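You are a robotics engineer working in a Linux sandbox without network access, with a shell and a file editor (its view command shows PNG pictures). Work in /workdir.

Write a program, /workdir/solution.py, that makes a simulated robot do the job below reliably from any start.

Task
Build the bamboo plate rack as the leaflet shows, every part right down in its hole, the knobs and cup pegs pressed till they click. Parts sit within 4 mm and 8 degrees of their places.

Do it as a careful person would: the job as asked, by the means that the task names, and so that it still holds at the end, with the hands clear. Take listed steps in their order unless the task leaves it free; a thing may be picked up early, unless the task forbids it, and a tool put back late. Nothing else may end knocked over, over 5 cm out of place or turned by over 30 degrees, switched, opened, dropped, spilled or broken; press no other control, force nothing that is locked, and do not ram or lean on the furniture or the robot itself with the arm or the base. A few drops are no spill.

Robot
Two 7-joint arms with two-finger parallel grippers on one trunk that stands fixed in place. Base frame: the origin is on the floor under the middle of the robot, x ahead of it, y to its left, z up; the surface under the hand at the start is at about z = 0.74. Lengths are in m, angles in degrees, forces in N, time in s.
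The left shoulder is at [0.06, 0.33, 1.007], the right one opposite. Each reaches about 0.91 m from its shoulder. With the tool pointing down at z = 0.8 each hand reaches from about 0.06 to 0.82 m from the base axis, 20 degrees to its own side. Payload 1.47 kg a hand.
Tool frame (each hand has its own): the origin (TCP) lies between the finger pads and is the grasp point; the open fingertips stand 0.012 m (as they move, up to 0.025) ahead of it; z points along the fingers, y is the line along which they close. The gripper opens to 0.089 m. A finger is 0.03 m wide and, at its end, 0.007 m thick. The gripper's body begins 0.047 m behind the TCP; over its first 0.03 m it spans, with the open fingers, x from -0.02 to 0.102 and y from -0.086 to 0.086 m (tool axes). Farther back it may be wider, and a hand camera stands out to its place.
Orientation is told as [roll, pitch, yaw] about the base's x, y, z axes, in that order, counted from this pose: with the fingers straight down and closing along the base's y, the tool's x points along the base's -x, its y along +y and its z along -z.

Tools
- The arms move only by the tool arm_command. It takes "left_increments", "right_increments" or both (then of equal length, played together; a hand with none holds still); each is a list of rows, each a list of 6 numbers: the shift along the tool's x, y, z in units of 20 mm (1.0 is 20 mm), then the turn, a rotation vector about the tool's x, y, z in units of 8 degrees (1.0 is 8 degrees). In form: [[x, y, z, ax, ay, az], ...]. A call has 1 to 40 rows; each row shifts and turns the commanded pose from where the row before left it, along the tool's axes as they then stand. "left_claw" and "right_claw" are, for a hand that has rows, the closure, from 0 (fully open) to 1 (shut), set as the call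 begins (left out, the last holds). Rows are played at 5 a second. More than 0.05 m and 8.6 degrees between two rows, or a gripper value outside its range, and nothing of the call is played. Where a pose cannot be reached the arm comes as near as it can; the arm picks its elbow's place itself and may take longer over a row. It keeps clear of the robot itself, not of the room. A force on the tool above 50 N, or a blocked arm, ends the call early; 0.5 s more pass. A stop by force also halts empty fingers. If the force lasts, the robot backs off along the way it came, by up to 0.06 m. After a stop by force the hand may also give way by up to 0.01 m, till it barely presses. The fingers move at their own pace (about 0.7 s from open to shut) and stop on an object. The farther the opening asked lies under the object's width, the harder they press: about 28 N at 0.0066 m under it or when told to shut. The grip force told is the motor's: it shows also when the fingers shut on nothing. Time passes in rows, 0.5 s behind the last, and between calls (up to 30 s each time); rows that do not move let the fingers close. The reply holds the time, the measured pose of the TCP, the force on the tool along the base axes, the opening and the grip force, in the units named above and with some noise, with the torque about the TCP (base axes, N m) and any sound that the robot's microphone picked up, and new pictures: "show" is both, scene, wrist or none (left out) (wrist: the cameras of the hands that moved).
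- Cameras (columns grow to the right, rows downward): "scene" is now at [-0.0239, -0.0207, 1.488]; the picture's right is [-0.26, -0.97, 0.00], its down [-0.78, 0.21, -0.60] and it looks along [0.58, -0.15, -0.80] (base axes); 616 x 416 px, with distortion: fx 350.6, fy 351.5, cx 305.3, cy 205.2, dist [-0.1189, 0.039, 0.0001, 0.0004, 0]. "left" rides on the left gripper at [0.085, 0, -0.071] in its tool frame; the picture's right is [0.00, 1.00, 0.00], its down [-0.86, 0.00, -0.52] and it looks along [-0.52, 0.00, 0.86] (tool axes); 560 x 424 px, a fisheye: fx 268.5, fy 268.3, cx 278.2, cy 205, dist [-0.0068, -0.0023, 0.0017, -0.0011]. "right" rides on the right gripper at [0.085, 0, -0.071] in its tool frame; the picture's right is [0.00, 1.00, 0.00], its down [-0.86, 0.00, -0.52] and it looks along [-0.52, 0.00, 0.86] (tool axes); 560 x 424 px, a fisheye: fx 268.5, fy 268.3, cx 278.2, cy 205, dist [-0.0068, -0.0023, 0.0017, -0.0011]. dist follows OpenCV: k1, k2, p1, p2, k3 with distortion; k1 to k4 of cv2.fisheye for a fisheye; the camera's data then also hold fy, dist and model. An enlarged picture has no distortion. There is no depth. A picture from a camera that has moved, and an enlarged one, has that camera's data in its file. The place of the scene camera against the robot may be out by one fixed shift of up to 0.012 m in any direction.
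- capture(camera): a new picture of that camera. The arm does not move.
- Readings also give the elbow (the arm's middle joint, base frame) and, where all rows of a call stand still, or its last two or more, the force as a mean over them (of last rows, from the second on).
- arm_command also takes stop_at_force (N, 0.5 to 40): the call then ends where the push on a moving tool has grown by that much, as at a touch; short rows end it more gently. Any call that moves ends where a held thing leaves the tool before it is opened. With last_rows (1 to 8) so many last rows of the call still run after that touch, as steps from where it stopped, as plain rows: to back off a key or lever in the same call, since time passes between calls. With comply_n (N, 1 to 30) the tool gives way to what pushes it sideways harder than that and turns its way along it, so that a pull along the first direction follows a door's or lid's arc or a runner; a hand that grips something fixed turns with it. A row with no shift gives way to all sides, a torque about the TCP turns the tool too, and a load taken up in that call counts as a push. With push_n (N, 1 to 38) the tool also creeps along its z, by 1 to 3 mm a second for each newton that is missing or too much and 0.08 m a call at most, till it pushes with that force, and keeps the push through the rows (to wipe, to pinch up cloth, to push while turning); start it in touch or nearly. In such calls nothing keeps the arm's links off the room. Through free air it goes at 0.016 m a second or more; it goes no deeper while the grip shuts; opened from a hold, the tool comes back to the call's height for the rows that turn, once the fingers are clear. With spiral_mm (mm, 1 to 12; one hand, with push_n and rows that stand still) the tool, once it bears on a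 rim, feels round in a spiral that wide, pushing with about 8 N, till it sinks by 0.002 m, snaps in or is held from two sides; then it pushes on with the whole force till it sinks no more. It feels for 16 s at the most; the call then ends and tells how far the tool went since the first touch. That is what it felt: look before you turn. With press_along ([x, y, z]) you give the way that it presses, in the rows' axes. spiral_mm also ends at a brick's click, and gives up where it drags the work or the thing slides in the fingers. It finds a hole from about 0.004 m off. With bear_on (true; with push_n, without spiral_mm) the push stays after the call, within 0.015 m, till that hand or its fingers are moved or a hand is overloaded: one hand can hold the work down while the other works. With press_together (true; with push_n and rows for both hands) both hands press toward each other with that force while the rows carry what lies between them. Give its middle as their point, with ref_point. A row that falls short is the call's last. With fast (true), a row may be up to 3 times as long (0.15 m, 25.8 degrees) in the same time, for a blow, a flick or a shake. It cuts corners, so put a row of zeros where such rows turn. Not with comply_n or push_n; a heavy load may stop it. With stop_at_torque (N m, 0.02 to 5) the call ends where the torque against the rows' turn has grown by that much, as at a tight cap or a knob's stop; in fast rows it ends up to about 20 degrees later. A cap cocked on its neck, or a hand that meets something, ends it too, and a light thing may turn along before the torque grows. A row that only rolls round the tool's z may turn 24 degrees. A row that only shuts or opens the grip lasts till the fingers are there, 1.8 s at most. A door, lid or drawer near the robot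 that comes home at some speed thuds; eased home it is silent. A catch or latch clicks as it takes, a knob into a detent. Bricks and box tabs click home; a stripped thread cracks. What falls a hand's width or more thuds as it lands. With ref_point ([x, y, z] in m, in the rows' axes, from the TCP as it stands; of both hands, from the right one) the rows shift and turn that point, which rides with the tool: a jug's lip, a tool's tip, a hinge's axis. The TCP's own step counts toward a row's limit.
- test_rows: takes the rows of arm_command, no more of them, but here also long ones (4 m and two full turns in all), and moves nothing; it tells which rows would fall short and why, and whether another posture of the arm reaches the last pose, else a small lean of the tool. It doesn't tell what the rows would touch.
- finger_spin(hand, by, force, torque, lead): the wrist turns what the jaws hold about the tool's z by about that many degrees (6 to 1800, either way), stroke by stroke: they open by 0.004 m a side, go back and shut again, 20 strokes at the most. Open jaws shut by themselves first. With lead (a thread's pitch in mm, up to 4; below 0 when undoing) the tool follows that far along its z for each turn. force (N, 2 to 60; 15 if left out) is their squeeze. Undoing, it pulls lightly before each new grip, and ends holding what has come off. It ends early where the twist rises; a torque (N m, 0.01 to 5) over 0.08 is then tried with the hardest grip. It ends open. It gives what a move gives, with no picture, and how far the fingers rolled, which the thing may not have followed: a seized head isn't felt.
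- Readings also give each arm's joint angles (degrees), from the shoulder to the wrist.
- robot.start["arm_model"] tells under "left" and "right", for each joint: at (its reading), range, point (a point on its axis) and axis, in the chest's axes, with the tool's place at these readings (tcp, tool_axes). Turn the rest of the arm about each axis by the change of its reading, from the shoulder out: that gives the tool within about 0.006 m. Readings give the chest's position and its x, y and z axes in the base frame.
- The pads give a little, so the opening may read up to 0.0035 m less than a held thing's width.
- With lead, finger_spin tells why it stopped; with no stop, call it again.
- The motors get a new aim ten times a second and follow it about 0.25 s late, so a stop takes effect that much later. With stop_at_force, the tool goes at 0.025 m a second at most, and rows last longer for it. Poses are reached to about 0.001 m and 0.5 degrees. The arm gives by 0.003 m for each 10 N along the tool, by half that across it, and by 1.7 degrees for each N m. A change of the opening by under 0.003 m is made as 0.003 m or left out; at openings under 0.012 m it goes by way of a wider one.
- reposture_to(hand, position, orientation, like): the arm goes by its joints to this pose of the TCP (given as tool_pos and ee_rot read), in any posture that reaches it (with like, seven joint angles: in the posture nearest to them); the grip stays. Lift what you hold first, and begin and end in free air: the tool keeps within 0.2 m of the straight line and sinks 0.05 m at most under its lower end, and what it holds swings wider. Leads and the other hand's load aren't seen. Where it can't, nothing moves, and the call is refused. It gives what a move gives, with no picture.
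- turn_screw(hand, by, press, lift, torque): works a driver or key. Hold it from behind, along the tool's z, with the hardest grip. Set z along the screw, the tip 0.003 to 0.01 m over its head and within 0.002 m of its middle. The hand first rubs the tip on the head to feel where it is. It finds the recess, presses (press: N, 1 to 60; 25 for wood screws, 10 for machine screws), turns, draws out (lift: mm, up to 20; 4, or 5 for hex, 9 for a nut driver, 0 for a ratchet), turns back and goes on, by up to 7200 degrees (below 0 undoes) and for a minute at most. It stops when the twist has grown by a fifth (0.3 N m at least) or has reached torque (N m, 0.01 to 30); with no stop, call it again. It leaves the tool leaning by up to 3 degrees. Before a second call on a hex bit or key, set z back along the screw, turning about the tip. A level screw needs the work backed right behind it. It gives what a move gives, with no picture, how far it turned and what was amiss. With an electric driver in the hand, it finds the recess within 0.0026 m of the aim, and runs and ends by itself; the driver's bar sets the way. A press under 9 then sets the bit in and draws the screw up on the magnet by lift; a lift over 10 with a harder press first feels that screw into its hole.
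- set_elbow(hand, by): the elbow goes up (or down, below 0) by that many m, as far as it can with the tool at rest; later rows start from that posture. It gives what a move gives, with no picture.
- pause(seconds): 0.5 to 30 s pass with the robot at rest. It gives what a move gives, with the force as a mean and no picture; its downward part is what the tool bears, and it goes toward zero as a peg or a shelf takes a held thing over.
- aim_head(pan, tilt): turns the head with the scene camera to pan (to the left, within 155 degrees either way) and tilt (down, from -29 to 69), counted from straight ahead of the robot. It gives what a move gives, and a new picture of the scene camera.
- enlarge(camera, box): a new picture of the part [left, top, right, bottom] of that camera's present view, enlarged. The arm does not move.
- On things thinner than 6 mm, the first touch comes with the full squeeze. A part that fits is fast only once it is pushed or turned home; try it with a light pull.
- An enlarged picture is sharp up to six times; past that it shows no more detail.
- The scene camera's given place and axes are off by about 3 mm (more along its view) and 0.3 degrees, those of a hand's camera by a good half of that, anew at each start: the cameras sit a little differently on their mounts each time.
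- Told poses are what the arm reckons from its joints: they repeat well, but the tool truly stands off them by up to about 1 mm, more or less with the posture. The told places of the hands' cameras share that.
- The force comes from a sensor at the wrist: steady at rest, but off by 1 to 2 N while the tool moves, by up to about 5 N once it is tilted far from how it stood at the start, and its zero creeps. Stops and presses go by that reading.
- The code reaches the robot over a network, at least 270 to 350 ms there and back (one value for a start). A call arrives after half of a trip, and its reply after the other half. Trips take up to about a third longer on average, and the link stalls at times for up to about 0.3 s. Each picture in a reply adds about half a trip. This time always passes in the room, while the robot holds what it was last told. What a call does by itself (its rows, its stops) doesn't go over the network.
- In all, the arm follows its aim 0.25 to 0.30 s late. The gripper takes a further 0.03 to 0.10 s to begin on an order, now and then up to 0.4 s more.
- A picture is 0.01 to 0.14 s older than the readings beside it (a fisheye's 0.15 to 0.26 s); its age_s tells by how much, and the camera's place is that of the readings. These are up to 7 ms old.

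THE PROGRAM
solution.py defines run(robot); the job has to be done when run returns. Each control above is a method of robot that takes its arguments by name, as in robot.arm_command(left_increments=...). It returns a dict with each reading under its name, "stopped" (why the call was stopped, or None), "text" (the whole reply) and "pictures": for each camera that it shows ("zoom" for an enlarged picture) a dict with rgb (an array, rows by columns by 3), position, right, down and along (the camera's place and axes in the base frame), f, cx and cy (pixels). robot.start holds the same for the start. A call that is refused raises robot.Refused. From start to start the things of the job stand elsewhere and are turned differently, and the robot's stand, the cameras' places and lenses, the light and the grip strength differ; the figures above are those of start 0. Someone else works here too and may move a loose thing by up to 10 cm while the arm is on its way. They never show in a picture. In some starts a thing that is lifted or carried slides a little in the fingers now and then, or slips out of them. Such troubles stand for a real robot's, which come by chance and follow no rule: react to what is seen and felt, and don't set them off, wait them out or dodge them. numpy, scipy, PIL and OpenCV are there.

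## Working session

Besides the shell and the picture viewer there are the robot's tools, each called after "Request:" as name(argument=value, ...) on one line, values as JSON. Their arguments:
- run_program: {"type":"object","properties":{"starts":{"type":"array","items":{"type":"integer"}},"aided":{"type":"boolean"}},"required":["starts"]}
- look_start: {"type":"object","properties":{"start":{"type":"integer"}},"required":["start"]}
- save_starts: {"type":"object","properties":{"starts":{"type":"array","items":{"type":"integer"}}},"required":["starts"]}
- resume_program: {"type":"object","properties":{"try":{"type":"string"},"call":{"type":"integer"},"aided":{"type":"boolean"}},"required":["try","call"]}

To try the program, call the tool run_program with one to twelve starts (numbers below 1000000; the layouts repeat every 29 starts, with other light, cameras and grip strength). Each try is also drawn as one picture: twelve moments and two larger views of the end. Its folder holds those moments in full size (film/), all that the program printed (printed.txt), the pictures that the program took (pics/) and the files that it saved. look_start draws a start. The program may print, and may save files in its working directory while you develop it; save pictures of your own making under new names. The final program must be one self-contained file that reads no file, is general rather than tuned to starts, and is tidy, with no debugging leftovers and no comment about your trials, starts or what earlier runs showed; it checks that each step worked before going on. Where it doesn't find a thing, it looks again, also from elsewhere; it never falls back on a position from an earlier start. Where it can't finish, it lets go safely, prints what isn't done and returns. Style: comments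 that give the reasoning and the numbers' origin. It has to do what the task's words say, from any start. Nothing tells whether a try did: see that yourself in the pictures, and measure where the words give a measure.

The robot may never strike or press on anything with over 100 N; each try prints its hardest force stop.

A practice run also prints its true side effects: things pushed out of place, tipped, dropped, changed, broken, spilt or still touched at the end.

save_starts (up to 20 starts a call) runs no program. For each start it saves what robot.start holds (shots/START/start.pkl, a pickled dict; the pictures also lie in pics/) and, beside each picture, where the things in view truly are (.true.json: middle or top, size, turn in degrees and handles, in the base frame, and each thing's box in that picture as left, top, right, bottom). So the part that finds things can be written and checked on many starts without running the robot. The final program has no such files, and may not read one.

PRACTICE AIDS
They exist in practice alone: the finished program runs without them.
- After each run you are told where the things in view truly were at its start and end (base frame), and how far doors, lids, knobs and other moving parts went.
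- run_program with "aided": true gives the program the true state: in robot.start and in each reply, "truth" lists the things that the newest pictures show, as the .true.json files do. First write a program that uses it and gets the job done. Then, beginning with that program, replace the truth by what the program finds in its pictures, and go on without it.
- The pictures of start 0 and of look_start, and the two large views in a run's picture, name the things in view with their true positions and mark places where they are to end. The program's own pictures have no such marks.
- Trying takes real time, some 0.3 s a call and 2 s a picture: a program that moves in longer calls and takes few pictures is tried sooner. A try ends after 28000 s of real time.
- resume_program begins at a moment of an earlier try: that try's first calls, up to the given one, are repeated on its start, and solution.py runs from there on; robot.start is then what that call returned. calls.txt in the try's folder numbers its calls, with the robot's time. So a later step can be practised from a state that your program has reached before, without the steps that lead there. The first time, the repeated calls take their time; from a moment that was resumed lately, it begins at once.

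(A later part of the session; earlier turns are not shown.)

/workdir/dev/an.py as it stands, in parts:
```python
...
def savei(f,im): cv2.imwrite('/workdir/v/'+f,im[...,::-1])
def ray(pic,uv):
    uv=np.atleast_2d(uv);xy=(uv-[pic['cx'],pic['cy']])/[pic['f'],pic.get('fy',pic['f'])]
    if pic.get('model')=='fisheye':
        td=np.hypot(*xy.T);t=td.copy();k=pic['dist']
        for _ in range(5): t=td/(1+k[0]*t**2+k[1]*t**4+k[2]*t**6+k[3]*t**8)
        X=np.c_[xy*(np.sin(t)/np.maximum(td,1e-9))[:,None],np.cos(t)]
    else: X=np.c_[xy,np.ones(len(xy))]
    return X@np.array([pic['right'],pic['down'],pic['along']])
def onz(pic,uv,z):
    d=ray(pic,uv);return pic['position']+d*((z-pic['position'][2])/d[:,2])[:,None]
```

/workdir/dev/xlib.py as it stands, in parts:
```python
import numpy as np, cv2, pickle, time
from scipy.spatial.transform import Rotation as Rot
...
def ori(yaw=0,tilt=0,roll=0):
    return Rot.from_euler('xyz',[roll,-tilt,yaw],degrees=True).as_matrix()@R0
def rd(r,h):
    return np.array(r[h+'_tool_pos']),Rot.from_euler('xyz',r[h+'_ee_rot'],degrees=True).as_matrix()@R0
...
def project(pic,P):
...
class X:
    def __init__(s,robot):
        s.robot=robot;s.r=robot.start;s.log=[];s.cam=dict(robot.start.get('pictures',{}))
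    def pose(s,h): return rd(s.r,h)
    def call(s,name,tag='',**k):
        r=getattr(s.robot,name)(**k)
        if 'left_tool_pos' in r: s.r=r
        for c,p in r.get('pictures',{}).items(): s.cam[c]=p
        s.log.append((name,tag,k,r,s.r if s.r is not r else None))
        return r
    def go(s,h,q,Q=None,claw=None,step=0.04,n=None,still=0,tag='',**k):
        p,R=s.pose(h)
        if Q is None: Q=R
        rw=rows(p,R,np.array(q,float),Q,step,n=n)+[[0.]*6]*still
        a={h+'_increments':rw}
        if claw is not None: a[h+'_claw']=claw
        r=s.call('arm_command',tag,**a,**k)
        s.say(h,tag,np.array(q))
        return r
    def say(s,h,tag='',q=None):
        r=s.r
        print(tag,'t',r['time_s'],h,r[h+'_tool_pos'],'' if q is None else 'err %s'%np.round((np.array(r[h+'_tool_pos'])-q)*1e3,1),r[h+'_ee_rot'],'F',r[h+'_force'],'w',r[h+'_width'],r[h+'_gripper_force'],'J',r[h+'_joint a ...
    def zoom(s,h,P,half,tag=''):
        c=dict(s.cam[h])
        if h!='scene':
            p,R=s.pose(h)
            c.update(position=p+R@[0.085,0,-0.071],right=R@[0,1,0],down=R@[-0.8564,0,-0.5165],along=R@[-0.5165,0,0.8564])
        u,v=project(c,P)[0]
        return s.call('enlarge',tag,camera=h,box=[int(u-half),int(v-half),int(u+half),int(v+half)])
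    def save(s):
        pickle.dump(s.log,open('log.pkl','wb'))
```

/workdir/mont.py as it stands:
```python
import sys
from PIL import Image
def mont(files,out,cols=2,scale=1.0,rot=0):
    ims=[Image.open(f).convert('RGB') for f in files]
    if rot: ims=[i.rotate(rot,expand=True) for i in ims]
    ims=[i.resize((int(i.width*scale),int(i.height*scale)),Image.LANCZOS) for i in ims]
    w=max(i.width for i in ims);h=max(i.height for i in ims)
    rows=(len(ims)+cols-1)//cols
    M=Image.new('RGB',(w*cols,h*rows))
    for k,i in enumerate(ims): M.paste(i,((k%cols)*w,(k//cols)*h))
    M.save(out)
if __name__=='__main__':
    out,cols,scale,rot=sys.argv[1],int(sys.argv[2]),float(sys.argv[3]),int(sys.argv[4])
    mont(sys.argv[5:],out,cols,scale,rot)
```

```bash
cd /workdir; cat $(ls -d runs/* | tail -1)/printed.txt
```

```text
 t 1.5 left [0.52, 0.0002, 0.95] err [0.  0.2 0. ] [0.1, 0.1, 0.1] F [-0.3, -0.1, 0.1] w 0.0887 0.0 J [23.8, 19.8, 13.9, 94.8, -5.1, 66.2, -140.9] 
   pause 2.9 [-0.4  0.4 -0.2] [0.0, 0.0, 0.1] [-0.2, 0.0, -0.1]
   pause 4.2 [-0.4  0.4 -0.2] [0.0, 0.0, 0.1] [-0.1, 0.0, -0.2]
   pause 7.0 [-0.4  0.4 -0.2] [0.0, 0.0, 0.1] [-0.2, 0.2, -0.1]
zero 8.1 [-0.4  0.4 -0.2] [0.0, 0.0, 0.1] [0.0, -0.1, -0.1] None
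zero 9.2 [-0.4  0.4 -0.2] [0.0, 0.0, 0.1] [-0.1, 0.2, 0.0] None
zero 10.2 [-0.4  0.4 -0.2] [0.0, 0.0, 0.1] [0.0, -0.2, -0.1] None
+x0.2 0 11.3 [-0.4  0.4 -0.2] [0.0, 0.0, 0.1] [-0.1, 0.0, -0.1] None
+x0.2 1 12.4 [-0.4  0.4 -0.2] [0.0, 0.0, 0.1] [0.0, 0.0, -0.1] None
+x0.2 2 13.4 [ 0.7  0.2 -0.1] [0.0, 0.0, 0.1] [-0.1, 0.3, -0.2] None
+x0.2 3 14.5 [0.7 0.3 0. ] [0.0, 0.0, 0.1] [-0.2, 0.2, 0.0] None
+x0.2 4 15.6 [0.7 0.2 0. ] [0.0, 0.0, 0.1] [0.0, 0.0, -0.1] None
+x0.2 5 16.7 [0.7 0.3 0. ] [0.0, 0.0, 0.1] [-0.2, 0.2, 0.0] None
+x0.2 6 17.8 [0.7 0.2 0. ] [0.0, 0.0, 0.1] [-0.2, -0.1, 0.1] None
+x0.2 7 18.8 [ 1.5 -0.2 -0.1] [0.0, 0.0, 0.1] [-0.4, 0.0, -0.2] None
+x0.2 8 19.9 [ 1.4 -0.1 -0.1] [0.0, 0.0, 0.1] [-0.3, -0.1, 0.0] None
+x0.2 9 21.0 [ 1.4 -0.1 -0.1] [0.0, 0.0, 0.1] [-0.1, 0.1, -0.2] None
   pause 22.3 [ 1.4 -0.1 -0.1] [0.0, 0.0, 0.1] [0.0, 0.2, 0.0]
-x0.2 0 23.4 [ 1.4 -0.1 -0.1] [0.0, 0.0, 0.1] [-0.1, -0.1, -0.2] None
-x0.2 1 24.5 [ 1.4 -0.1 -0.1] [0.0, 0.0, 0.1] [-0.1, -0.2, 0.0] None
-x0.2 2 25.5 [ 1.4 -0.1 -0.1] [0.0, 0.0, 0.1] [-0.3, -0.1, -0.2] None
-x0.2 3 26.6 [ 0.3  0.1 -0.2] [0.0, 0.0, 0.1] [-0.1, 0.0, -0.3] None
-x0.2 4 27.7 [ 0.4  0.1 -0.1] [0.0, 0.0, 0.1] [0.0, 0.1, -0.2] None
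-x0.2 5 28.8 [ 0.4  0.1 -0.1] [0.0, 0.0, 0.1] [-0.1, 0.1, 0.0] None
-x0.2 6 29.8 [ 0.4  0.1 -0.1] [0.0, 0.0, 0.1] [-0.1, 0.0, 0.0] None
-x0.2 7 30.9 [ 0.4  0.1 -0.1] [0.0, 0.0, 0.1] [0.0, 0.2, -0.3] None
-x0.2 8 32.0 [-0.6  0.3  0. ] [0.0, 0.0, 0.1] [0.0, 0.2, 0.0] None
-x0.2 9 33.1 [-0.5  0.3 -0.1] [0.0, 0.0, 0.1] [-0.1, 0.3, -0.1] None
   pause 34.4 [-0.5  0.3  0. ] [0.0, 0.0, 0.1] [-0.1, 0.4, 0.0]
+y0.2 0 35.5 [-0.5  0.3  0. ] [0.0, 0.0, 0.1] [-0.1, 0.4, -0.1] None
+y0.2 1 36.5 [-0.5  0.3  0. ] [0.0, 0.0, 0.1] [-0.1, 0.2, 0.4] None
+y0.2 2 37.6 [-0.5  0.3 -0.1] [0.0, 0.0, 0.1] [0.0, 0.4, -0.1] None
+y0.2 3 38.7 [ 0.   1.5 -0.2] [0.0, 0.0, 0.1] [0.2, 0.3, 0.1] None
+y0.2 4 39.8 [-0.1  1.4 -0.1] [0.0, 0.0, 0.1] [-0.1, 0.3, 0.1] None
+y0.2 5 40.8 [-0.1  1.4 -0.2] [0.0, 0.0, 0.1] [-0.4, 0.2, 0.0] None
+y0.2 6 41.9 [-0.1  1.4 -0.2] [0.0, 0.0, 0.1] [-0.1, 0.5, 0.0] None
+y0.2 7 43.0 [-0.1  1.5 -0.2] [0.0, 0.0, 0.1] [0.1, 0.1, -0.2] None
+y0.2 8 44.1 [-0.1  1.5 -0.1] [0.0, 0.0, 0.1] [-0.1, 0.2, -0.2] None
+y0.2 9 45.1 [0.  2.4 0. ] [0.0, 0.0, 0.1] [-0.1, 0.3, -0.1] None
   pause 46.5 [ 0.   2.3 -0.1] [0.0, 0.0, 0.1] [0.0, 0.4, -0.4]
-y0.2 0 47.5 [ 0.   2.3 -0.1] [0.0, 0.0, 0.1] [-0.2, 0.3, -0.2] None
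-y0.2 1 48.6 [-0.2  1.1 -0.1] [0.0, 0.0, 0.1] [-0.3, 0.1, -0.2] None
-y0.2 2 49.7 [-0.2  1.2 -0.1] [0.0, 0.0, 0.1] [-0.2, 0.4, -0.1] None
-y0.2 3 50.8 [-0.2  1.2 -0.1] [0.0, 0.0, 0.1] [0.0, 0.4, -0.1] None
-y0.2 4 51.9 [-0.2  1.2 -0.1] [0.0, 0.0, 0.1] [-0.2, 0.2, -0.4] None
-y0.2 5 52.9 [-0.2  1.2 -0.1] [0.0, 0.0, 0.1] [-0.3, 0.4, -0.1] None
-y0.2 6 54.0 [-0.2  1.2 -0.1] [0.0, 0.0, 0.1] [-0.2, 0.4, -0.4] None
-y0.2 7 55.1 [-0.6  0.4 -0.1] [0.0, 0.0, 0.1] [-0.1, 0.1, 0.0] None
-y0.2 8 56.1 [-0.5  0.5 -0.1] [0.0, 0.0, 0.1] [0.0, 0.3, -0.4] None
-y0.2 9 57.2 [-0.5  0.5 -0.1] [0.0, 0.0, 0.1] [-0.1, 0.1, -0.3] None
   pause 58.5 [-0.5  0.5 -0.1] [0.0, 0.0, 0.1] [0.1, 0.2, -0.4]
down20 60.2 [ -0.1   0.2 -20.6] [0.0, 0.0, 0.1] [0.0, 0.1, 0.1] None
   pause 61.5 [ -0.1   0.2 -20.3] [0.0, 0.0, 0.1] [-0.1, 0.1, 0.2]
up20 63.2 [-0.7  0.2  0. ] [0.0, 0.0, 0.1] [-0.1, 0.1, -0.1] None
   pause 64.5 [-0.7  0.3 -0.3] [0.0, 0.0, 0.1] [0.0, 0.2, -0.3]
down20 66.2 [ -0.3   0.1 -20.6] [0.0, 0.1, 0.1] [-0.3, 0.4, -0.1] None
   pause 67.5 [ -0.3   0.1 -20.3] [0.0, 0.0, 0.1] [-0.3, 0.1, 0.1]
up20 69.2 [-0.1  0.1 -0.3] [0.0, 0.0, 0.1] [-0.2, 0.2, -0.2] None
   pause 70.5 [-0.1  0.1 -0.6] [0.0, 0.0, 0.1] [-0.5, 0.2, -0.6]
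down1 71.6 [-0.1  0.4 -1.6] [0.0, 0.0, 0.1] [-0.3, 0.4, -0.2] None
down1 72.7 [ 0.   0.3 -2.7] [0.0, 0.0, 0.1] [-0.1, 0.4, -0.3] None
down1 73.8 [ 0.   0.3 -2.8] [0.0, 0.0, 0.1] [-0.2, 0.3, -0.1] None
down1 74.8 [ 0.   0.3 -4.4] [0.0, 0.0, 0.1] [-0.2, 0.4, -0.1] None
down1 75.9 [ 0.   0.2 -5.4] [0.0, 0.0, 0.1] [-0.1, 0.3, -0.2] None
down1 77.0 [ 0.1  0.  -6.5] [0.0, 0.0, 0.1] [-0.3, 0.3, 0.0] None
down1 78.0 [-0.1  0.3 -7.6] [0.0, 0.0, 0.1] [-0.1, 0.4, -0.2] None
down1 79.1 [ 0.1  0.2 -8.5] [0.0, 0.0, 0.1] [0.0, 0.5, -0.4] None
y20 80.8 [-0.2 20.4 -7.9] [0.0, 0.0, 0.1] [0.1, 0.2, -0.1] None
   pause 82.1 [-0.3 20.  -8.1] [0.0, 0.0, 0.1] [-0.2, 0.2, -0.3]
-y20 83.8 [-0.1 -0.2 -8.6] [0.0, 0.0, 0.1] [-0.1, 0.5, -0.3] None
   pause 85.1 [-0.1  0.1 -8.5] [0.0, 0.0, 0.1] [-0.1, 0.5, -0.1]
y20 86.8 [ 0.1 20.2 -8. ] [0.0, 0.0, 0.1] [-0.2, 0.4, -0.1] None
   pause 88.1 [ 0.1 20.  -8.1] [0.0, 0.0, 0.1] [-0.1, 0.4, -0.6]
-y20 89.8 [-0.6 -0.  -8.2] [0.0, 0.0, 0.1] [0.0, 0.5, -0.2] None
   pause 91.1 [-0.7  0.3 -8.2] [0.0, 0.0, 0.1] [-0.1, 0.6, 0.1]
x20 92.8 [19.9  0.5 -8.3] [0.0, 0.0, 0.1] [-0.2, 0.6, -0.1] None
   pause 94.1 [19.6  0.4 -8.3] [0.0, 0.0, 0.1] [0.2, 0.4, -0.2]
-x20 95.8 [ 0.   0.  -8.2] [0.0, 0.0, 0.1] [-0.3, 0.7, -0.2] None
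   pause 97.1 [ 0.2  0.2 -8.3] [0.0, 0.0, 0.1] [-0.1, 0.6, -0.1]
x20 98.8 [19.8  0.7 -8.4] [0.0, 0.1, 0.1] [-0.1, 0.4, 0.0] None
   pause 100.1 [19.5  0.6 -8.3] [0.0, 0.0, 0.1] [-0.2, 0.5, 0.1]
-x20 101.8 [-0.3 -0.2 -7.7] [0.0, 0.0, 0.1] [0.2, 0.4, 0.0] None
   pause 103.1 [-0.1  0.  -7.8] [0.0, 0.0, 0.1] [0.0, 0.5, 0.3]
```

```bash
cd /workdir; python3 - <<'E'
import re
s=open('dev/xlib.py').read()
s=s.replace("""        s.robot=robot;""","""        s.cmd={h:rd(robot.start,h) for h in ('left','right')}
        s.robot=robot;""")
s=s.replace("""        p,R=s.pose(h)
        if Q is None: Q=R""","""        p,R=s.cmd[h]
        if Q is None: Q=R""")
s=s.replace("""        s.say(h,tag,np.array(q))
""","""        s.cmd[h]=(np.array(q,float),Q) if not (r['stopped'] or 'push_n' in k) else s.pose(h)
        s.say(h,tag,np.array(q))
        extra=[l for l in r['text'].split('\\n') if not re.match(r'(left_|right_|time_s|chest|head pan)',l)]
        if extra: print('      ',extra)
""")
s=s.replace("import numpy as np, cv2, pickle, time","import numpy as np, cv2, pickle, time, re")
s+='''
def ray(pic,uv):
    uv=np.atleast_2d(uv);xy=(uv-[pic['cx'],pic['cy']])/[pic['f'],pic.get('fy',pic['f'])]
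    X=np.c_[xy,np.ones(len(xy))]
    return X@np.array([pic['right'],pic['down'],pic['along']])
def sample(pic,img,P):
    uv=project(pic,P.reshape(-1,3)).astype(np.float32).reshape(P.shape[0],-1,2)
    return cv2.remap(img,uv[...,0],uv[...,1],cv2.INTER_LINEAR,borderMode=cv2.BORDER_REPLICATE).reshape(P.shape[:-1]+img.shape[2:])
def find_hole(pic,c,r,reach=0.004):
    g=np.log(pic['rgb'][...,0].astype(np.float32)+20)
    res=0.0002;n=int((r+reach+0.001)/res);a=np.arange(-n,n+1)*res
    G=np.array(c)+np.stack([a[None,:]+0*a[:,None],a[:,None]+0*a[None,:],0*a[:,None]+0*a[None,:]],-1)
    I=cv2.GaussianBlur(sample(pic,g,G),(0,0),1.2)
    gy,gx=np.gradient(I);m=np.hypot(gx,gy);k=1/(m+0.02);gx*=k;gy*=k
    m=int(r/res)+4;b=np.arange(-m,m+1);d=np.hypot(b[None,:],b[:,None])+1e-6;w=np.exp(-(d-r/res)**2/2/1.0**2);w/=w.sum()
    S=cv2.filter2D(gx,-1,(w*b[None,:]/d).astype(np.float32))+cv2.filter2D(gy,-1,(w*b[:,None]/d).astype(np.float32))
    S[np.hypot(a[None,:],a[:,None])>reach]=-1
    i,j=np.unravel_index(S.argmax(),S.shape)
    f=lambda l,c,r:0.5*(l-r)/(l-2*c+r)
    return G[i,j]+res*np.array([f(*S[i,j-1:j+2]),f(*S[i-1:i+2,j]),0]),S[i,j]
'''
open('dev/xlib.py','w').write(s)
E
cat > dev/e3.py <<'E'
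def run(robot):
    x=X(robot);h='right'
    try:
        r=x.call('reposture_to',hand='left',position=[0.35,0.35,1.05],orientation=[0,0,40],like=[0,-25,0,125,0,80,-140]);x.say('left');x.cmd['left']=x.pose('left')
        r=x.call('reposture_to',hand=h,position=[0.42,-0.3,1.05],orientation=[0,0,-30],like=[5,-15,0,115,0,80,-140]);x.say(h);x.cmd[h]=(np.array([0.42,-0.3,1.05]),ori(-30))
        H=np.array([0.5712,-0.243,0.776])
        for yaw in (-10,-50,-90):
            x.go(h,H+[0,0,0.15],ori(yaw),still=2)
            p=x.zoom(h,H,45)['pictures']['zoom'];c,s=find_hole(p,H,0.0095);print(c,s)
            if yaw==-10: H0=c
        x.go(h,[0.6,-0.355,0.95],ori(-20),claw=0.55)
        x.go(h,[0.6,-0.355,0.848],ori(-20),step=0.02,show='wrist')
        x.go(h,[0.6,-0.355,0.848],claw=1,still=4,show='wrist')
        x.zoom(h,[0.6,-0.355,0.78],45)
        x.go(h,[0.6,-0.355,0.90],step=0.01,show='wrist')
        x.zoom(h,[0.6,-0.355,0.81],45)
        x.go(h,[*H0[:2],0.90],ori(-10),step=0.02,show='wrist')
        for d in (0,0.001,0.002,0.003,-0.001,-0.002,-0.003):
            q=H0+[0,d,0]
            x.go(h,[*q[:2],0.883],step=0.01,still=2,tag='above %g'%d)
            if d==0: x.zoom(h,H0,45)
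            x.go(h,[*q[:2],0.85],step=0.004,stop_at_force=5,tag='in')
            x.call('pause',seconds=0.5);x.say(h)
            x.go(h,x.cmd[h][0]*[1,1,0]+[0,0,0.89],step=0.01,tag='out')
        p=x.zoom(h,H0,45)
    finally: x.save()
E
cat dev/xlib.py dev/e3.py > solution.py; cat > last.sh <<'E'
#!/bin/bash
cd /workdir; d=$(ls -d runs/* | tail -1); echo $d; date; cut -c1-${1:-260} $d/printed.txt
E
chmod +x last.sh
```

```text
(no output)
```

Request:
run_program(starts=[0])

```text
start 0: the program ran to its end; ended at 73 s after 45 calls; force stops 0; side effects: pr post0 is still touched; picture: runs/005_start0/film.png
truly, at the start (base frame, m): plate rack frame middle [0.498, -0.094, 0.758], turned -89.0 degrees; plate hoop middle [0.406, 0.193, 0.791], turned -9.0 degrees; plate hoop middle [0.446, 0.187, 0.791], turned -9.0 degrees; plate hoop middle [0.485, 0.181, 0.791], turned -9.0 degrees; plate hoop middle [0.525, 0.175, 0.791], turned -9.0 degrees; plate hoop middle [0.564, 0.169, 0.791], turned -9.0 degrees; plate hoop middle [0.604, 0.162, 0.791], turned -9.0 degrees; plate hoop middle [0.643, 0.156, 0.791], turned -9.0 degrees; cup rail middle [0.356, -0.116, 0.748], turned -82.0 degrees; rack post middle [0.6, -0.355, 0.813], turned -90.0 degrees; rack post middle [0.6, -0.415, 0.813], turned -90.0 degrees; spoon pot middle [0.54, -0.565, 0.782], turned 54.0 degrees; post knob middle [0.416, -0.416, 0.751], turned -123.0 degrees; post knob middle [0.365, -0.354, 0.751], turned -4.0 degrees; cup peg middle [0.54, -0.355, 0.787], turned -90.0 degrees; cup peg middle [0.54, -0.415, 0.787], turned -90.0 degrees
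truly, at the end (base frame, m): plate rack frame middle [0.497, -0.094, 0.758], turned -89.0 degrees; plate hoop middle [0.406, 0.193, 0.791], turned -9.0 degrees; plate hoop middle [0.446, 0.187, 0.791], turned -9.0 degrees; plate hoop middle [0.485, 0.181, 0.791], turned -9.0 degrees; plate hoop middle [0.525, 0.175, 0.791], turned -9.0 degrees; plate hoop middle [0.564, 0.169, 0.791], turned -9.0 degrees; plate hoop middle [0.604, 0.162, 0.791], turned -9.0 degrees; plate hoop middle [0.643, 0.156, 0.791], turned -9.0 degrees; cup rail middle [0.356, -0.116, 0.748], turned -82.0 degrees; rack post middle [0.573, -0.247, 0.855], turned -80.0 degrees; rack post middle [0.6, -0.415, 0.813], turned -90.0 degrees; spoon pot middle [0.54, -0.565, 0.782], turned 54.0 degrees; post knob middle [0.416, -0.416, 0.751], turned -123.0 degrees; post knob middle [0.365, -0.354, 0.751], turned -4.0 degrees; cup peg middle [0.54, -0.355, 0.787], turned -90.0 degrees; cup peg middle [0.54, -0.415, 0.787], turned -90.0 degrees
8 28.1 J [13.5, 14.1, -4.3, 112.5, 1.5, 53.3, -161.4] 
       ["right joints allow a turn about the tool's z of: [360.0, -10.0]"]
above -0.002 t 61.8 right [0.574, -0.2454, 0.8832] err [ 0.7 -0.5  0.2] [0.2, -0.1, -10.1] F [0.1, 0.3, -0.3] w 0.018 28.2 J [13.4, 14.8, -4.3, 112.8, 1.5, 52.3, -161.6] 
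       ["right joints allow a turn about the tool's z of: [360.0, -10.0]"]
in t 64.3 right [0.5738, -0.2439, 0.8603] err [ 0.5  1.  10.3] [0.1, 0.0, -10.1] F [0.1, 0.7, 0.7] w 0.018 28.3 J [13.2, 16.8, -3.9, 114.1, 1.6, 49.1, -161.5] stopped in row 8 (right hand): the force on the tool changed by as much as was asked; the commanded pose now lies on the row's line, as far along as the tool got
       ["right joints allow a turn about the tool's z of: [360.0, -20.0]", "stopped in row 8 (right hand): the force on the tool changed by as much as was asked; the commanded pose now lies on the row's line, as far along as the tool got"]
 t 65.6 right [0.5736, -0.2442, 0.8603]  [0.2, 0.0, -10.0] F [0.6, 1.9, 0.1] w 0.018 28.1 J [13.1, 16.7, -3.9, 114.2, 1.8, 49.0, -161.8] 
out t 67.1 right [0.5739, -0.2454, 0.8902] err [ 0.1 -1.5  0.2] [-0.1, 0.0, -10.1] F [0.1, 0.2, 0.1] w 0.018 27.2 J [13.0, 14.3, -3.9, 112.2, 1.1, 53.6, -161.3] 
       ["right joints allow a turn about the tool's z of: [360.0, -10.0]"]
above -0.003 t 68.6 right [0.573, -0.247, 0.8825] err [-0.3 -1.1 -0.5] [-0.1, 0.0, -10.1] F [-0.2, 0.3, 0.0] w 0.018 28.2 J [12.8, 14.7, -3.8, 112.9, 1.2, 52.4, -161.6] 
       ["right joints allow a turn about the tool's z of: [360.0, -10.0]"]
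in t 70.1 right [0.5736, -0.2472, 0.8782] err [ 0.3 -1.3 28.2] [-0.1, 0.0, -10.1] F [-0.1, 0.0, -0.1] w 0.018 27.9 J [12.7, 15.2, -3.7, 113.1, 1.2, 51.7, -161.6] stopped in row 3 (right hand): the force on the tool changed by as much as was asked; the commanded pose now lies on the row's line, as far along as the tool got
       ["right joints allow a turn about the tool's z of: [360.0, -10.0]", "stopped in row 3 (right hand): the force on the tool changed by as much as was asked; the commanded pose now lies on the row's line, as far along as the tool got"]
 t 71.4 right [0.5736, -0.2471, 0.8782]  [-0.1, 0.0, -10.1] F [-0.1, -0.1, 0.2] w 0.018 27.9 J [12.7, 15.2, -3.7, 113.1, 1.2, 51.8, -161.6] 
out t 72.7 right [0.5734, -0.2472, 0.8903] err [-0.2  0.   0.3] [0.0, 0.0, -10.1] F [-0.5, 0.4, -0.1] w 0.018 27.5 J [12.6, 14.2, -3.7, 112.3, 1.0, 53.5, -161.5] 
       ["right joints allow a turn about the tool's z of: [360.0, -10.0]"]
```

```bash
cd /workdir; ./last.sh 300
```

```text
runs/005_start0
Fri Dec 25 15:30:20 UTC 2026
 t 1.9 left [0.3494, 0.3505, 1.0494]  [0.0, 0.0, 39.9] F [-0.2, 0.1, 0.1] w 0.0887 0.2 J [2.9, -37.6, -5.0, 136.1, -3.1, 81.3, -140.7] 
 t 8.7 right [0.4202, -0.3003, 1.0501]  [0.1, 0.0, -30.1] F [-0.1, 0.0, 0.4] w 0.0887 0.1 J [14.4, -23.2, -8.0, 125.8, -3.1, 77.2, -142.2] 
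 t 11.2 right [0.5712, -0.2429, 0.9259] err [ 0.   0.1 -0.1] [0.0, 0.2, -10.1] F [-0.2, -0.4, 0.1] w 0.0887 0.0 J [17.1, 11.7, -8.0, 109.6, 1.9, 59.1, -161.6] 
       ["right joints allow a turn about the tool's z of: [360.0, -10.0]"]
[ 0.57331766 -0.24290477  0.776     ] 0.84991264
 t 14.2 right [0.5709, -0.2431, 0.9258] err [-0.3 -0.1 -0.2] [0.0, 0.2, -50.0] F [0.2, -0.1, 0.2] w 0.0887 0.0 J [19.5, 11.7, -10.7, 109.7, 2.7, 59.0, -122.4] 
       ["right joints allow a turn about the tool's z of: [330.0, -50.0]"]
[ 0.57301302 -0.24456675  0.776     ] 0.8486962
 t 17.0 right [0.5711, -0.2432, 0.926] err [-0.1 -0.2  0. ] [0.0, 0.2, -90.0] F [0.1, 0.0, 0.0] w 0.0887 0.0 J [22.1, 11.7, -13.4, 109.8, 3.4, 58.9, -82.8] 
       ["right joints allow a turn about the tool's z of: [290.0, -90.0]"]
[ 0.57188604 -0.24566132  0.776     ] 0.84717333
 t 20.1 right [0.5999, -0.3554, 0.9496] err [-0.1 -0.4 -0.4] [-0.1, 0.1, -19.9] F [-0.1, 0.1, 0.3] w 0.0405 0.1 J [10.1, 14.7, -14.2, 101.7, 3.9, 64.2, -165.4] 
       ["right joints allow a turn about the tool's z of: [360.0, -10.0]"]
 t 22.2 right [0.5996, -0.3554, 0.8481] err [-0.4 -0.4  0.1] [-0.2, 0.1, -20.1] F [0.1, 0.2, 0.5] w 0.0405 0.0 J [8.6, 21.8, -12.3, 109.5, 5.8, 49.5, -166.5] 
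       ["right joints allow a turn about the tool's z of: [360.0, -10.0]"]
 t 24.6 right [0.5995, -0.3553, 0.8482] err [-0.5 -0.3  0.2] [-0.2, 0.1, -20.1] F [0.0, 0.4, 0.6] w 0.018 27.9 J [8.6, 21.8, -12.3, 109.6, 5.8, 49.4, -166.5] 
       ["right joints allow a turn about the tool's z of: [360.0, -10.0]"]
 t 27.4 right [0.5992, -0.3553, 0.9001] err [-0.8 -0.3  0.1] [-0.2, 0.1, -20.1] F [-0.2, 0.1, -0.2] w 0.018 27.5 J [8.6, 17.4, -12.4, 106.4, 4.2, 56.8, -165.4] 
       ["right joints allow a turn about the tool's z of: [360.0, -10.0]"]
 t 30.2 right [0.5724, -0.2425, 0.9002] err [-0.9  0.4  0.2] [0.0, -0.1, -9.9] F [-0.3, 0.4, 0.2] w 0.018 27.5 J [15.3, 13.4, -6.1, 111.7, 1.7, 54.9, -161.6] 
       ["right joints allow a turn about the tool's z of: [360.0, -10.0]"]
above 0 t 32.1 right [0.5728, -0.243, 0.8829] err [-0.5 -0.1 -0.1] [0.2, -0.1, -10.1] F [-0.1, 0.1, -0.1] w 0.018 27.6 J [15.1, 14.7, -5.9, 112.9, 2.0, 52.3, -161.7] 
       ["right joints allow a turn about the tool's z of: [360.0, -10.0]"]
in t 34.2 right [0.5733, -0.243, 0.8782] err [-0.  -0.1 28.2] [0.2, -0.1, -10.1] F [-0.2, 0.1, 0.4] w 0.018 28.2 J [14.9, 15.2, -5.7, 113.2, 2.1, 51.5, -161.7] stopped in row 4 (right hand): the force on the tool changed by as much as was asked; the commanded pose now lies on the row's line, as far 
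       ["right joints allow a turn about the tool's z of: [360.0, -10.0]", "stopped in row 4 (right hand): the force on the tool changed by as much as was asked; the commanded pose now lies on the row's line, as far along as the tool got"]
 t 35.5 right [0.5734, -0.243, 0.8782]  [0.2, -0.1, -10.1] F [-0.3, 0.1, 0.6] w 0.018 28.3 J [14.9, 15.2, -5.7, 113.1, 2.1, 51.6, -161.8] 
out t 36.8 right [0.5728, -0.243, 0.8904] err [-0.5  0.   0.4] [0.2, -0.1, -10.1] F [-0.1, -0.1, 0.4] w 0.018 28.0 J [14.9, 14.1, -5.7, 112.5, 1.9, 53.3, -161.6] 
       ["right joints allow a turn about the tool's z of: [360.0, -10.0]"]
above 0.001 t 38.2 right [0.5731, -0.2421, 0.8827] err [-0.2 -0.2 -0.3] [0.2, -0.1, -10.1] F [-0.1, -0.1, 0.2] w 0.018 28.4 J [14.9, 14.9, -5.6, 112.8, 2.0, 52.3, -161.6] 
       ["right joints allow a turn about the tool's z of: [360.0, -10.0]"]
in t 39.8 right [0.5736, -0.242, 0.8782] err [ 0.3 -0.1 28.2] [0.2, -0.1, -10.1] F [0.1, -0.1, 0.2] w 0.018 27.5 J [14.8, 15.2, -5.4, 113.1, 2.0, 51.6, -161.6] stopped in row 3 (right hand): the force on the tool changed by as much as was asked; the commanded pose now lies on the row's line, as far 
       ["right joints allow a turn about the tool's z of: [360.0, -10.0]", "stopped in row 3 (right hand): the force on the tool changed by as much as was asked; the commanded pose now lies on the row's line, as far along as the tool got"]
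 t 41.1 right [0.5737, -0.2419, 0.8782]  [0.2, -0.1, -10.1] F [-0.1, 0.0, 0.5] w 0.018 27.7 J [14.8, 15.3, -5.4, 113.0, 2.0, 51.6, -161.6] 
out t 42.4 right [0.5734, -0.242, 0.8903] err [-0.2  0.   0.3] [0.2, -0.1, -10.1] F [-0.1, 0.1, -0.2] w 0.018 27.5 J [14.7, 14.3, -5.4, 112.3, 1.8, 53.4, -161.5] 
       ["right joints allow a turn about the tool's z of: [360.0, -10.0]"]
above 0.002 t 43.8 right [0.5728, -0.2408, 0.8829] err [-0.5  0.1 -0.1] [0.2, -0.1, -10.1] F [-0.4, -0.1, -0.2] w 0.018 28.3 J [14.7, 14.8, -5.2, 112.9, 1.8, 52.3, -161.3] 
       ["right joints allow a turn about the tool's z of: [360.0, -10.0]"]
in t 45.4 right [0.5734, -0.2408, 0.8782] err [ 0.1  0.1 28.2] [0.2, -0.1, -10.1] F [-0.4, 0.0, 0.0] w 0.018 27.7 J [14.6, 15.2, -5.1, 113.1, 1.8, 51.6, -161.3] stopped in row 4 (right hand): the force on the tool changed by as much as was asked; the commanded pose now lies on the row's line, as far
       ["right joints allow a turn about the tool's z of: [360.0, -10.0]", "stopped in row 4 (right hand): the force on the tool changed by as much as was asked; the commanded pose now lies on the row's line, as far along as the tool got"]
 t 46.8 right [0.5734, -0.2407, 0.8782]  [0.2, -0.1, -10.1] F [-0.5, -0.1, 0.2] w 0.018 28.3 J [14.6, 15.3, -5.1, 113.0, 1.9, 51.6, -161.4] 
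out t 48.0 right [0.5726, -0.2408, 0.8899] err [-0.8  0.  -0.1] [0.2, -0.1, -10.1] F [-0.1, 0.0, 0.0] w 0.018 27.6 J [14.5, 14.2, -5.0, 112.4, 1.7, 53.3, -161.2] 
       ["right joints allow a turn about the tool's z of: [360.0, -10.0]"]
above 0.003 t 49.5 right [0.5728, -0.2397, 0.8826] err [-0.5  0.2 -0.4] [0.2, -0.1, -10.1] F [-0.4, 0.2, 0.2] w 0.018 27.3 J [14.5, 14.8, -4.9, 112.8, 1.7, 52.3, -161.2] 
       ["right joints allow a turn about the tool's z of: [360.0, -10.0]"]
in t 51.0 right [0.5729, -0.2398, 0.8782] err [-0.4  0.1 28.2] [0.2, -0.1, -10.1] F [-0.6, 0.2, 0.2] w 0.018 27.9 J [14.4, 15.2, -4.8, 113.1, 1.8, 51.6, -161.2] stopped in row 3 (right hand): the force on the tool changed by as much as was asked; the commanded pose now lies on the row's line, as far
       ["right joints allow a turn about the tool's z of: [360.0, -10.0]", "stopped in row 3 (right hand): the force on the tool changed by as much as was asked; the commanded pose now lies on the row's line, as far along as the tool got"]
 t 52.3 right [0.5729, -0.2398, 0.8782]  [0.2, -0.1, -10.1] F [-0.5, 0.2, 0.3] w 0.018 27.4 J [14.4, 15.2, -4.8, 113.1, 1.8, 51.6, -161.2] 
out t 53.6 right [0.573, -0.2399, 0.8902] err [ 0.1 -0.1  0.2] [0.2, -0.1, -10.1] F [0.0, 0.0, -0.1] w 0.018 28.0 J [14.3, 14.2, -4.7, 112.3, 1.6, 53.3, -161.1] 
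       ["right joints allow a turn about the tool's z of: [360.0, -10.0]"]
above -0.001 t 55.1 right [0.5731, -0.2442, 0.8829] err [-0.2 -0.3 -0.1] [0.2, -0.1, -10.1] F [0.3, 0.5, -0.1] w 0.018 28.0 J [14.0, 14.7, -4.8, 113.0, 1.7, 52.3, -161.6] 
       ["right joints allow a turn about the tool's z of: [360.0, -10.0]"]
in t 57.5 right [0.5729, -0.244, 0.8603] err [-0.4 -0.1 10.3] [0.2, -0.1, -10.1] F [0.0, 0.4, 0.5] w 0.018 28.6 J [13.7, 16.6, -4.5, 114.3, 1.9, 48.9, -161.7] stopped in row 8 (right hand): the force on the tool changed by as much as was asked; the commanded pose now lies on the row's line, as far a
       ["right joints allow a turn about the tool's z of: [360.0, -20.0]", "stopped in row 8 (right hand): the force on the tool changed by as much as was asked; the commanded pose now lies on the row's line, as far along as the tool got"]
 t 58.9 right [0.573, -0.244, 0.8603]  [0.2, -0.1, -10.1] F [-0.2, 0.3, 0.6] w 0.018 28.1 J [13.7, 16.7, -4.5, 114.3, 1.9, 49.0, -161.7] 
out t 60.3 right [0.5726, -0.244, 0.89] err [-0.3  0.   0. ] [0.2, -0.1, -10.1] F [-0.1, 0.4, 0.0] w 0.018 28.1 J [13.5, 14.1, -4.3, 112.5, 1.5, 53.3, -161.4] 
       ["right joints allow a turn about the tool's z of: [360.0, -10.0]"]
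above -0.002 t 61.8 right [0.574, -0.2454, 0.8832] err [ 0.7 -0.5  0.2] [0.2, -0.1, -10.1] F [0.1, 0.3, -0.3] w 0.018 28.2 J [13.4, 14.8, -4.3, 112.8, 1.5, 52.3, -161.6] 
       ["right joints allow a turn about the tool's z of: [360.0, -10.0]"]
in t 64.3 right [0.5738, -0.2439, 0.8603] err [ 0.5  1.  10.3] [0.1, 0.0, -10.1] F [0.1, 0.7, 0.7] w 0.018 28.3 J [13.2, 16.8, -3.9, 114.1, 1.6, 49.1, -161.5] stopped in row 8 (right hand): the force on the tool changed by as much as was asked; the commanded pose now lies on the row's line, as far a
       ["right joints allow a turn about the tool's z of: [360.0, -20.0]", "stopped in row 8 (right hand): the force on the tool changed by as much as was asked; the commanded pose now lies on the row's line, as far along as the tool got"]
 t 65.6 right [0.5736, -0.2442, 0.8603]  [0.2, 0.0, -10.0] F [0.6, 1.9, 0.1] w 0.018 28.1 J [13.1, 16.7, -3.9, 114.2, 1.8, 49.0, -161.8] 
out t 67.1 right [0.5739, -0.2454, 0.8902] err [ 0.1 -1.5  0.2] [-0.1, 0.0, -10.1] F [0.1, 0.2, 0.1] w 0.018 27.2 J [13.0, 14.3, -3.9, 112.2, 1.1, 53.6, -161.3] 
       ["right joints allow a turn about the tool's z of: [360.0, -10.0]"]
above -0.003 t 68.6 right [0.573, -0.247, 0.8825] err [-0.3 -1.1 -0.5] [-0.1, 0.0, -10.1] F [-0.2, 0.3, 0.0] w 0.018 28.2 J [12.8, 14.7, -3.8, 112.9, 1.2, 52.4, -161.6] 
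       ["right joints allow a turn about the tool's z of: [360.0, -10.0]"]
in t 70.1 right [0.5736, -0.2472, 0.8782] err [ 0.3 -1.3 28.2] [-0.1, 0.0, -10.1] F [-0.1, 0.0, -0.1] w 0.018 27.9 J [12.7, 15.2, -3.7, 113.1, 1.2, 51.7, -161.6] stopped in row 3 (right hand): the force on the tool changed by as much as was asked; the commanded pose now lies on the row's line, as fa
       ["right joints allow a turn about the tool's z of: [360.0, -10.0]", "stopped in row 3 (right hand): the force on the tool changed by as much as was asked; the commanded pose now lies on the row's line, as far along as the tool got"]
 t 71.4 right [0.5736, -0.2471, 0.8782]  [-0.1, 0.0, -10.1] F [-0.1, -0.1, 0.2] w 0.018 27.9 J [12.7, 15.2, -3.7, 113.1, 1.2, 51.8, -161.6] 
out t 72.7 right [0.5734, -0.2472, 0.8903] err [-0.2  0.   0.3] [0.0, 0.0, -10.1] F [-0.5, 0.4, -0.1] w 0.018 27.5 J [12.6, 14.2, -3.7, 112.3, 1.0, 53.5, -161.5] 
       ["right joints allow a turn about the tool's z of: [360.0, -10.0]"]
```

```bash
cd /workdir; ls -l --time-style=full-iso runs/005_start0/pics/*.png | awk '{print $7,$9}'; P=runs/005_start0/pics; F=$(ls $P/*.png | tail -n +7); python3 mont.py v/a.png 4 0.8 180 $F
```

```text
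00:00:00.000000000 runs/005_start0/pics/000_left.png
00:00:00.000000000 runs/005_start0/pics/000_right.png
00:00:00.000000000 runs/005_start0/pics/000_scene.png
00:00:00.000000000 runs/005_start0/pics/005_zoom.png
00:00:00.000000000 runs/005_start0/pics/008_zoom.png
00:00:00.000000000 runs/005_start0/pics/010_zoom.png
00:00:00.000000000 runs/005_start0/pics/013_right.png
00:00:00.000000000 runs/005_start0/pics/014_right.png
00:00:00.000000000 runs/005_start0/pics/015_zoom.png
00:00:00.000000000 runs/005_start0/pics/016_right.png
00:00:00.000000000 runs/005_start0/pics/018_zoom.png
00:00:00.000000000 runs/005_start0/pics/019_right.png
00:00:00.000000000 runs/005_start0/pics/021_zoom.png
00:00:00.000000000 runs/005_start0/pics/056_zoom.png
```

View /workdir/v/a.png

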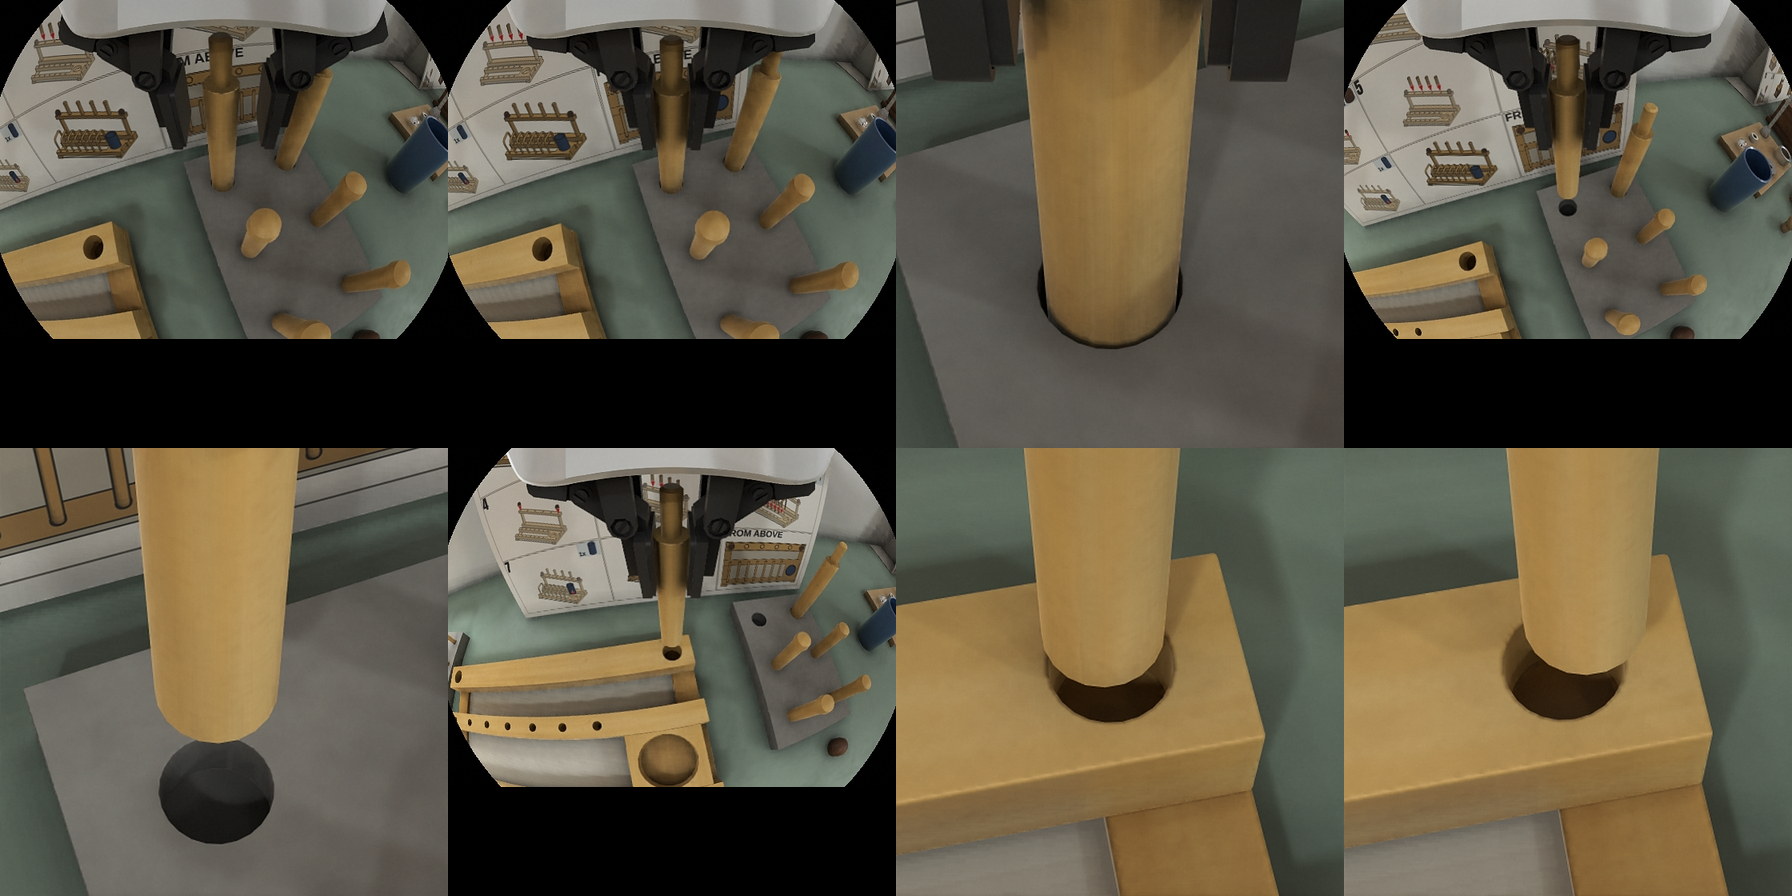

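```bash
cd /workdir; df -h . | tail -1; python3 - <<'E'
s=open('dev/xlib.py').read()
s=s.replace("        r=getattr(s.robot,name)(**k)\n","        t0=time.time();r=getattr(s.robot,name)(**k);s.tt=time.time()-t0\n")
s=s.replace("s.log.append((name,tag,k,r,s.r if s.r is not r else None))","s.log.append((name,tag,k,r,s.tt))")
s=s.replace("(left_|right_|time_s|chest|head pan)","(left_|right_|time_s|chest|head pan|\\w+ joints allow|stopped in row)")
s=s.replace("r['stopped'] or '')","(r['stopped'] or '')[:90])")
open('dev/xlib.py','w').write(s)
E
cat > dev/e4.py <<'E'
def run(robot):
    x=X(robot)
    try:
        h='left'
        r=x.call('reposture_to',hand='left',position=[0.35,0.35,1.05],orientation=[0,0,40],like=[0,-25,0,125,0,80,-140]);x.cmd['left']=(np.array([0.35,0.35,1.05]),ori(40))
        h='right'
        r=x.call('reposture_to',hand=h,position=[0.42,-0.3,1.05],orientation=[0,0,-30],like=[5,-15,0,115,0,80,-140]);x.cmd[h]=(np.array([0.42,-0.3,1.05]),ori(-30))
        C=np.array([0.498,-0.094,0.776])
        for h,yaws in (('right',(-10,-90,-180,-90)),('left',(0,90,180,90))):
            for k,yaw in enumerate(yaws):
                R=ori(yaw);q=C+[0,0,0.2 if k<3 else 0.28]+R[:,0]*0.03
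                x.go(h,q,R,still=2)
                x.zoom(h,C,130,'frame')
            if h=='right':
                x.go(h,[0.45,-0.21,0.9],ori(-10),still=2);x.zoom(h,[0.47,-0.22,0.776],60,'socket')
                x.go(h,[0.36,-0.116,0.98],ori(-10),still=2);x.zoom(h,[0.356,-0.116,0.756],150,'rail')
                x.go(h,[0.5,-0.52,0.95],ori(-40),still=2,show='wrist');x.zoom(h,[0.54,-0.565,0.79],70,'pot')
                x.go(h,[0.4,-0.45,1.05],ori(-40))
        x.go('left',[0.35,0.1,1.05],ori(0))
        x.go('right',[0.40,-0.2,1.0],ori(-90))
        x.go('left',[0.40,0.12,1.05],ori(0))
        # side views of the left hand
        x.go('left',[0.42,0.22,1.05],ori(90))
        x.go('right',[0.42,-0.10,1.15],ori(-90))
        x.go('right',[0.42,-0.10,1.15],ori(-180))
        x.go('right',[0.42,-0.10,1.15],ori(-270))
        x.go('right',[0.42,-0.10,1.15],ori(-270,40),still=2)
        for c in (0,0.55,0.8):
            x.go('left',[0.42,0.22,1.05],claw=c,still=4)
            x.zoom('right',[0.42,0.22,1.1],90,'hand')
        x.go('left',[0.42,0.22,1.05],ori(0),still=2)
        x.zoom('right',[0.42,0.22,1.1],90,'hand')
    finally:
        x.save()
        print([(l[0][:3],round(l[4],1)) for l in x.log])
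E
cat dev/xlib.py dev/e4.py > solution.py
```

```text
/dev/vda        252G  1.5G   80G   2% /
```

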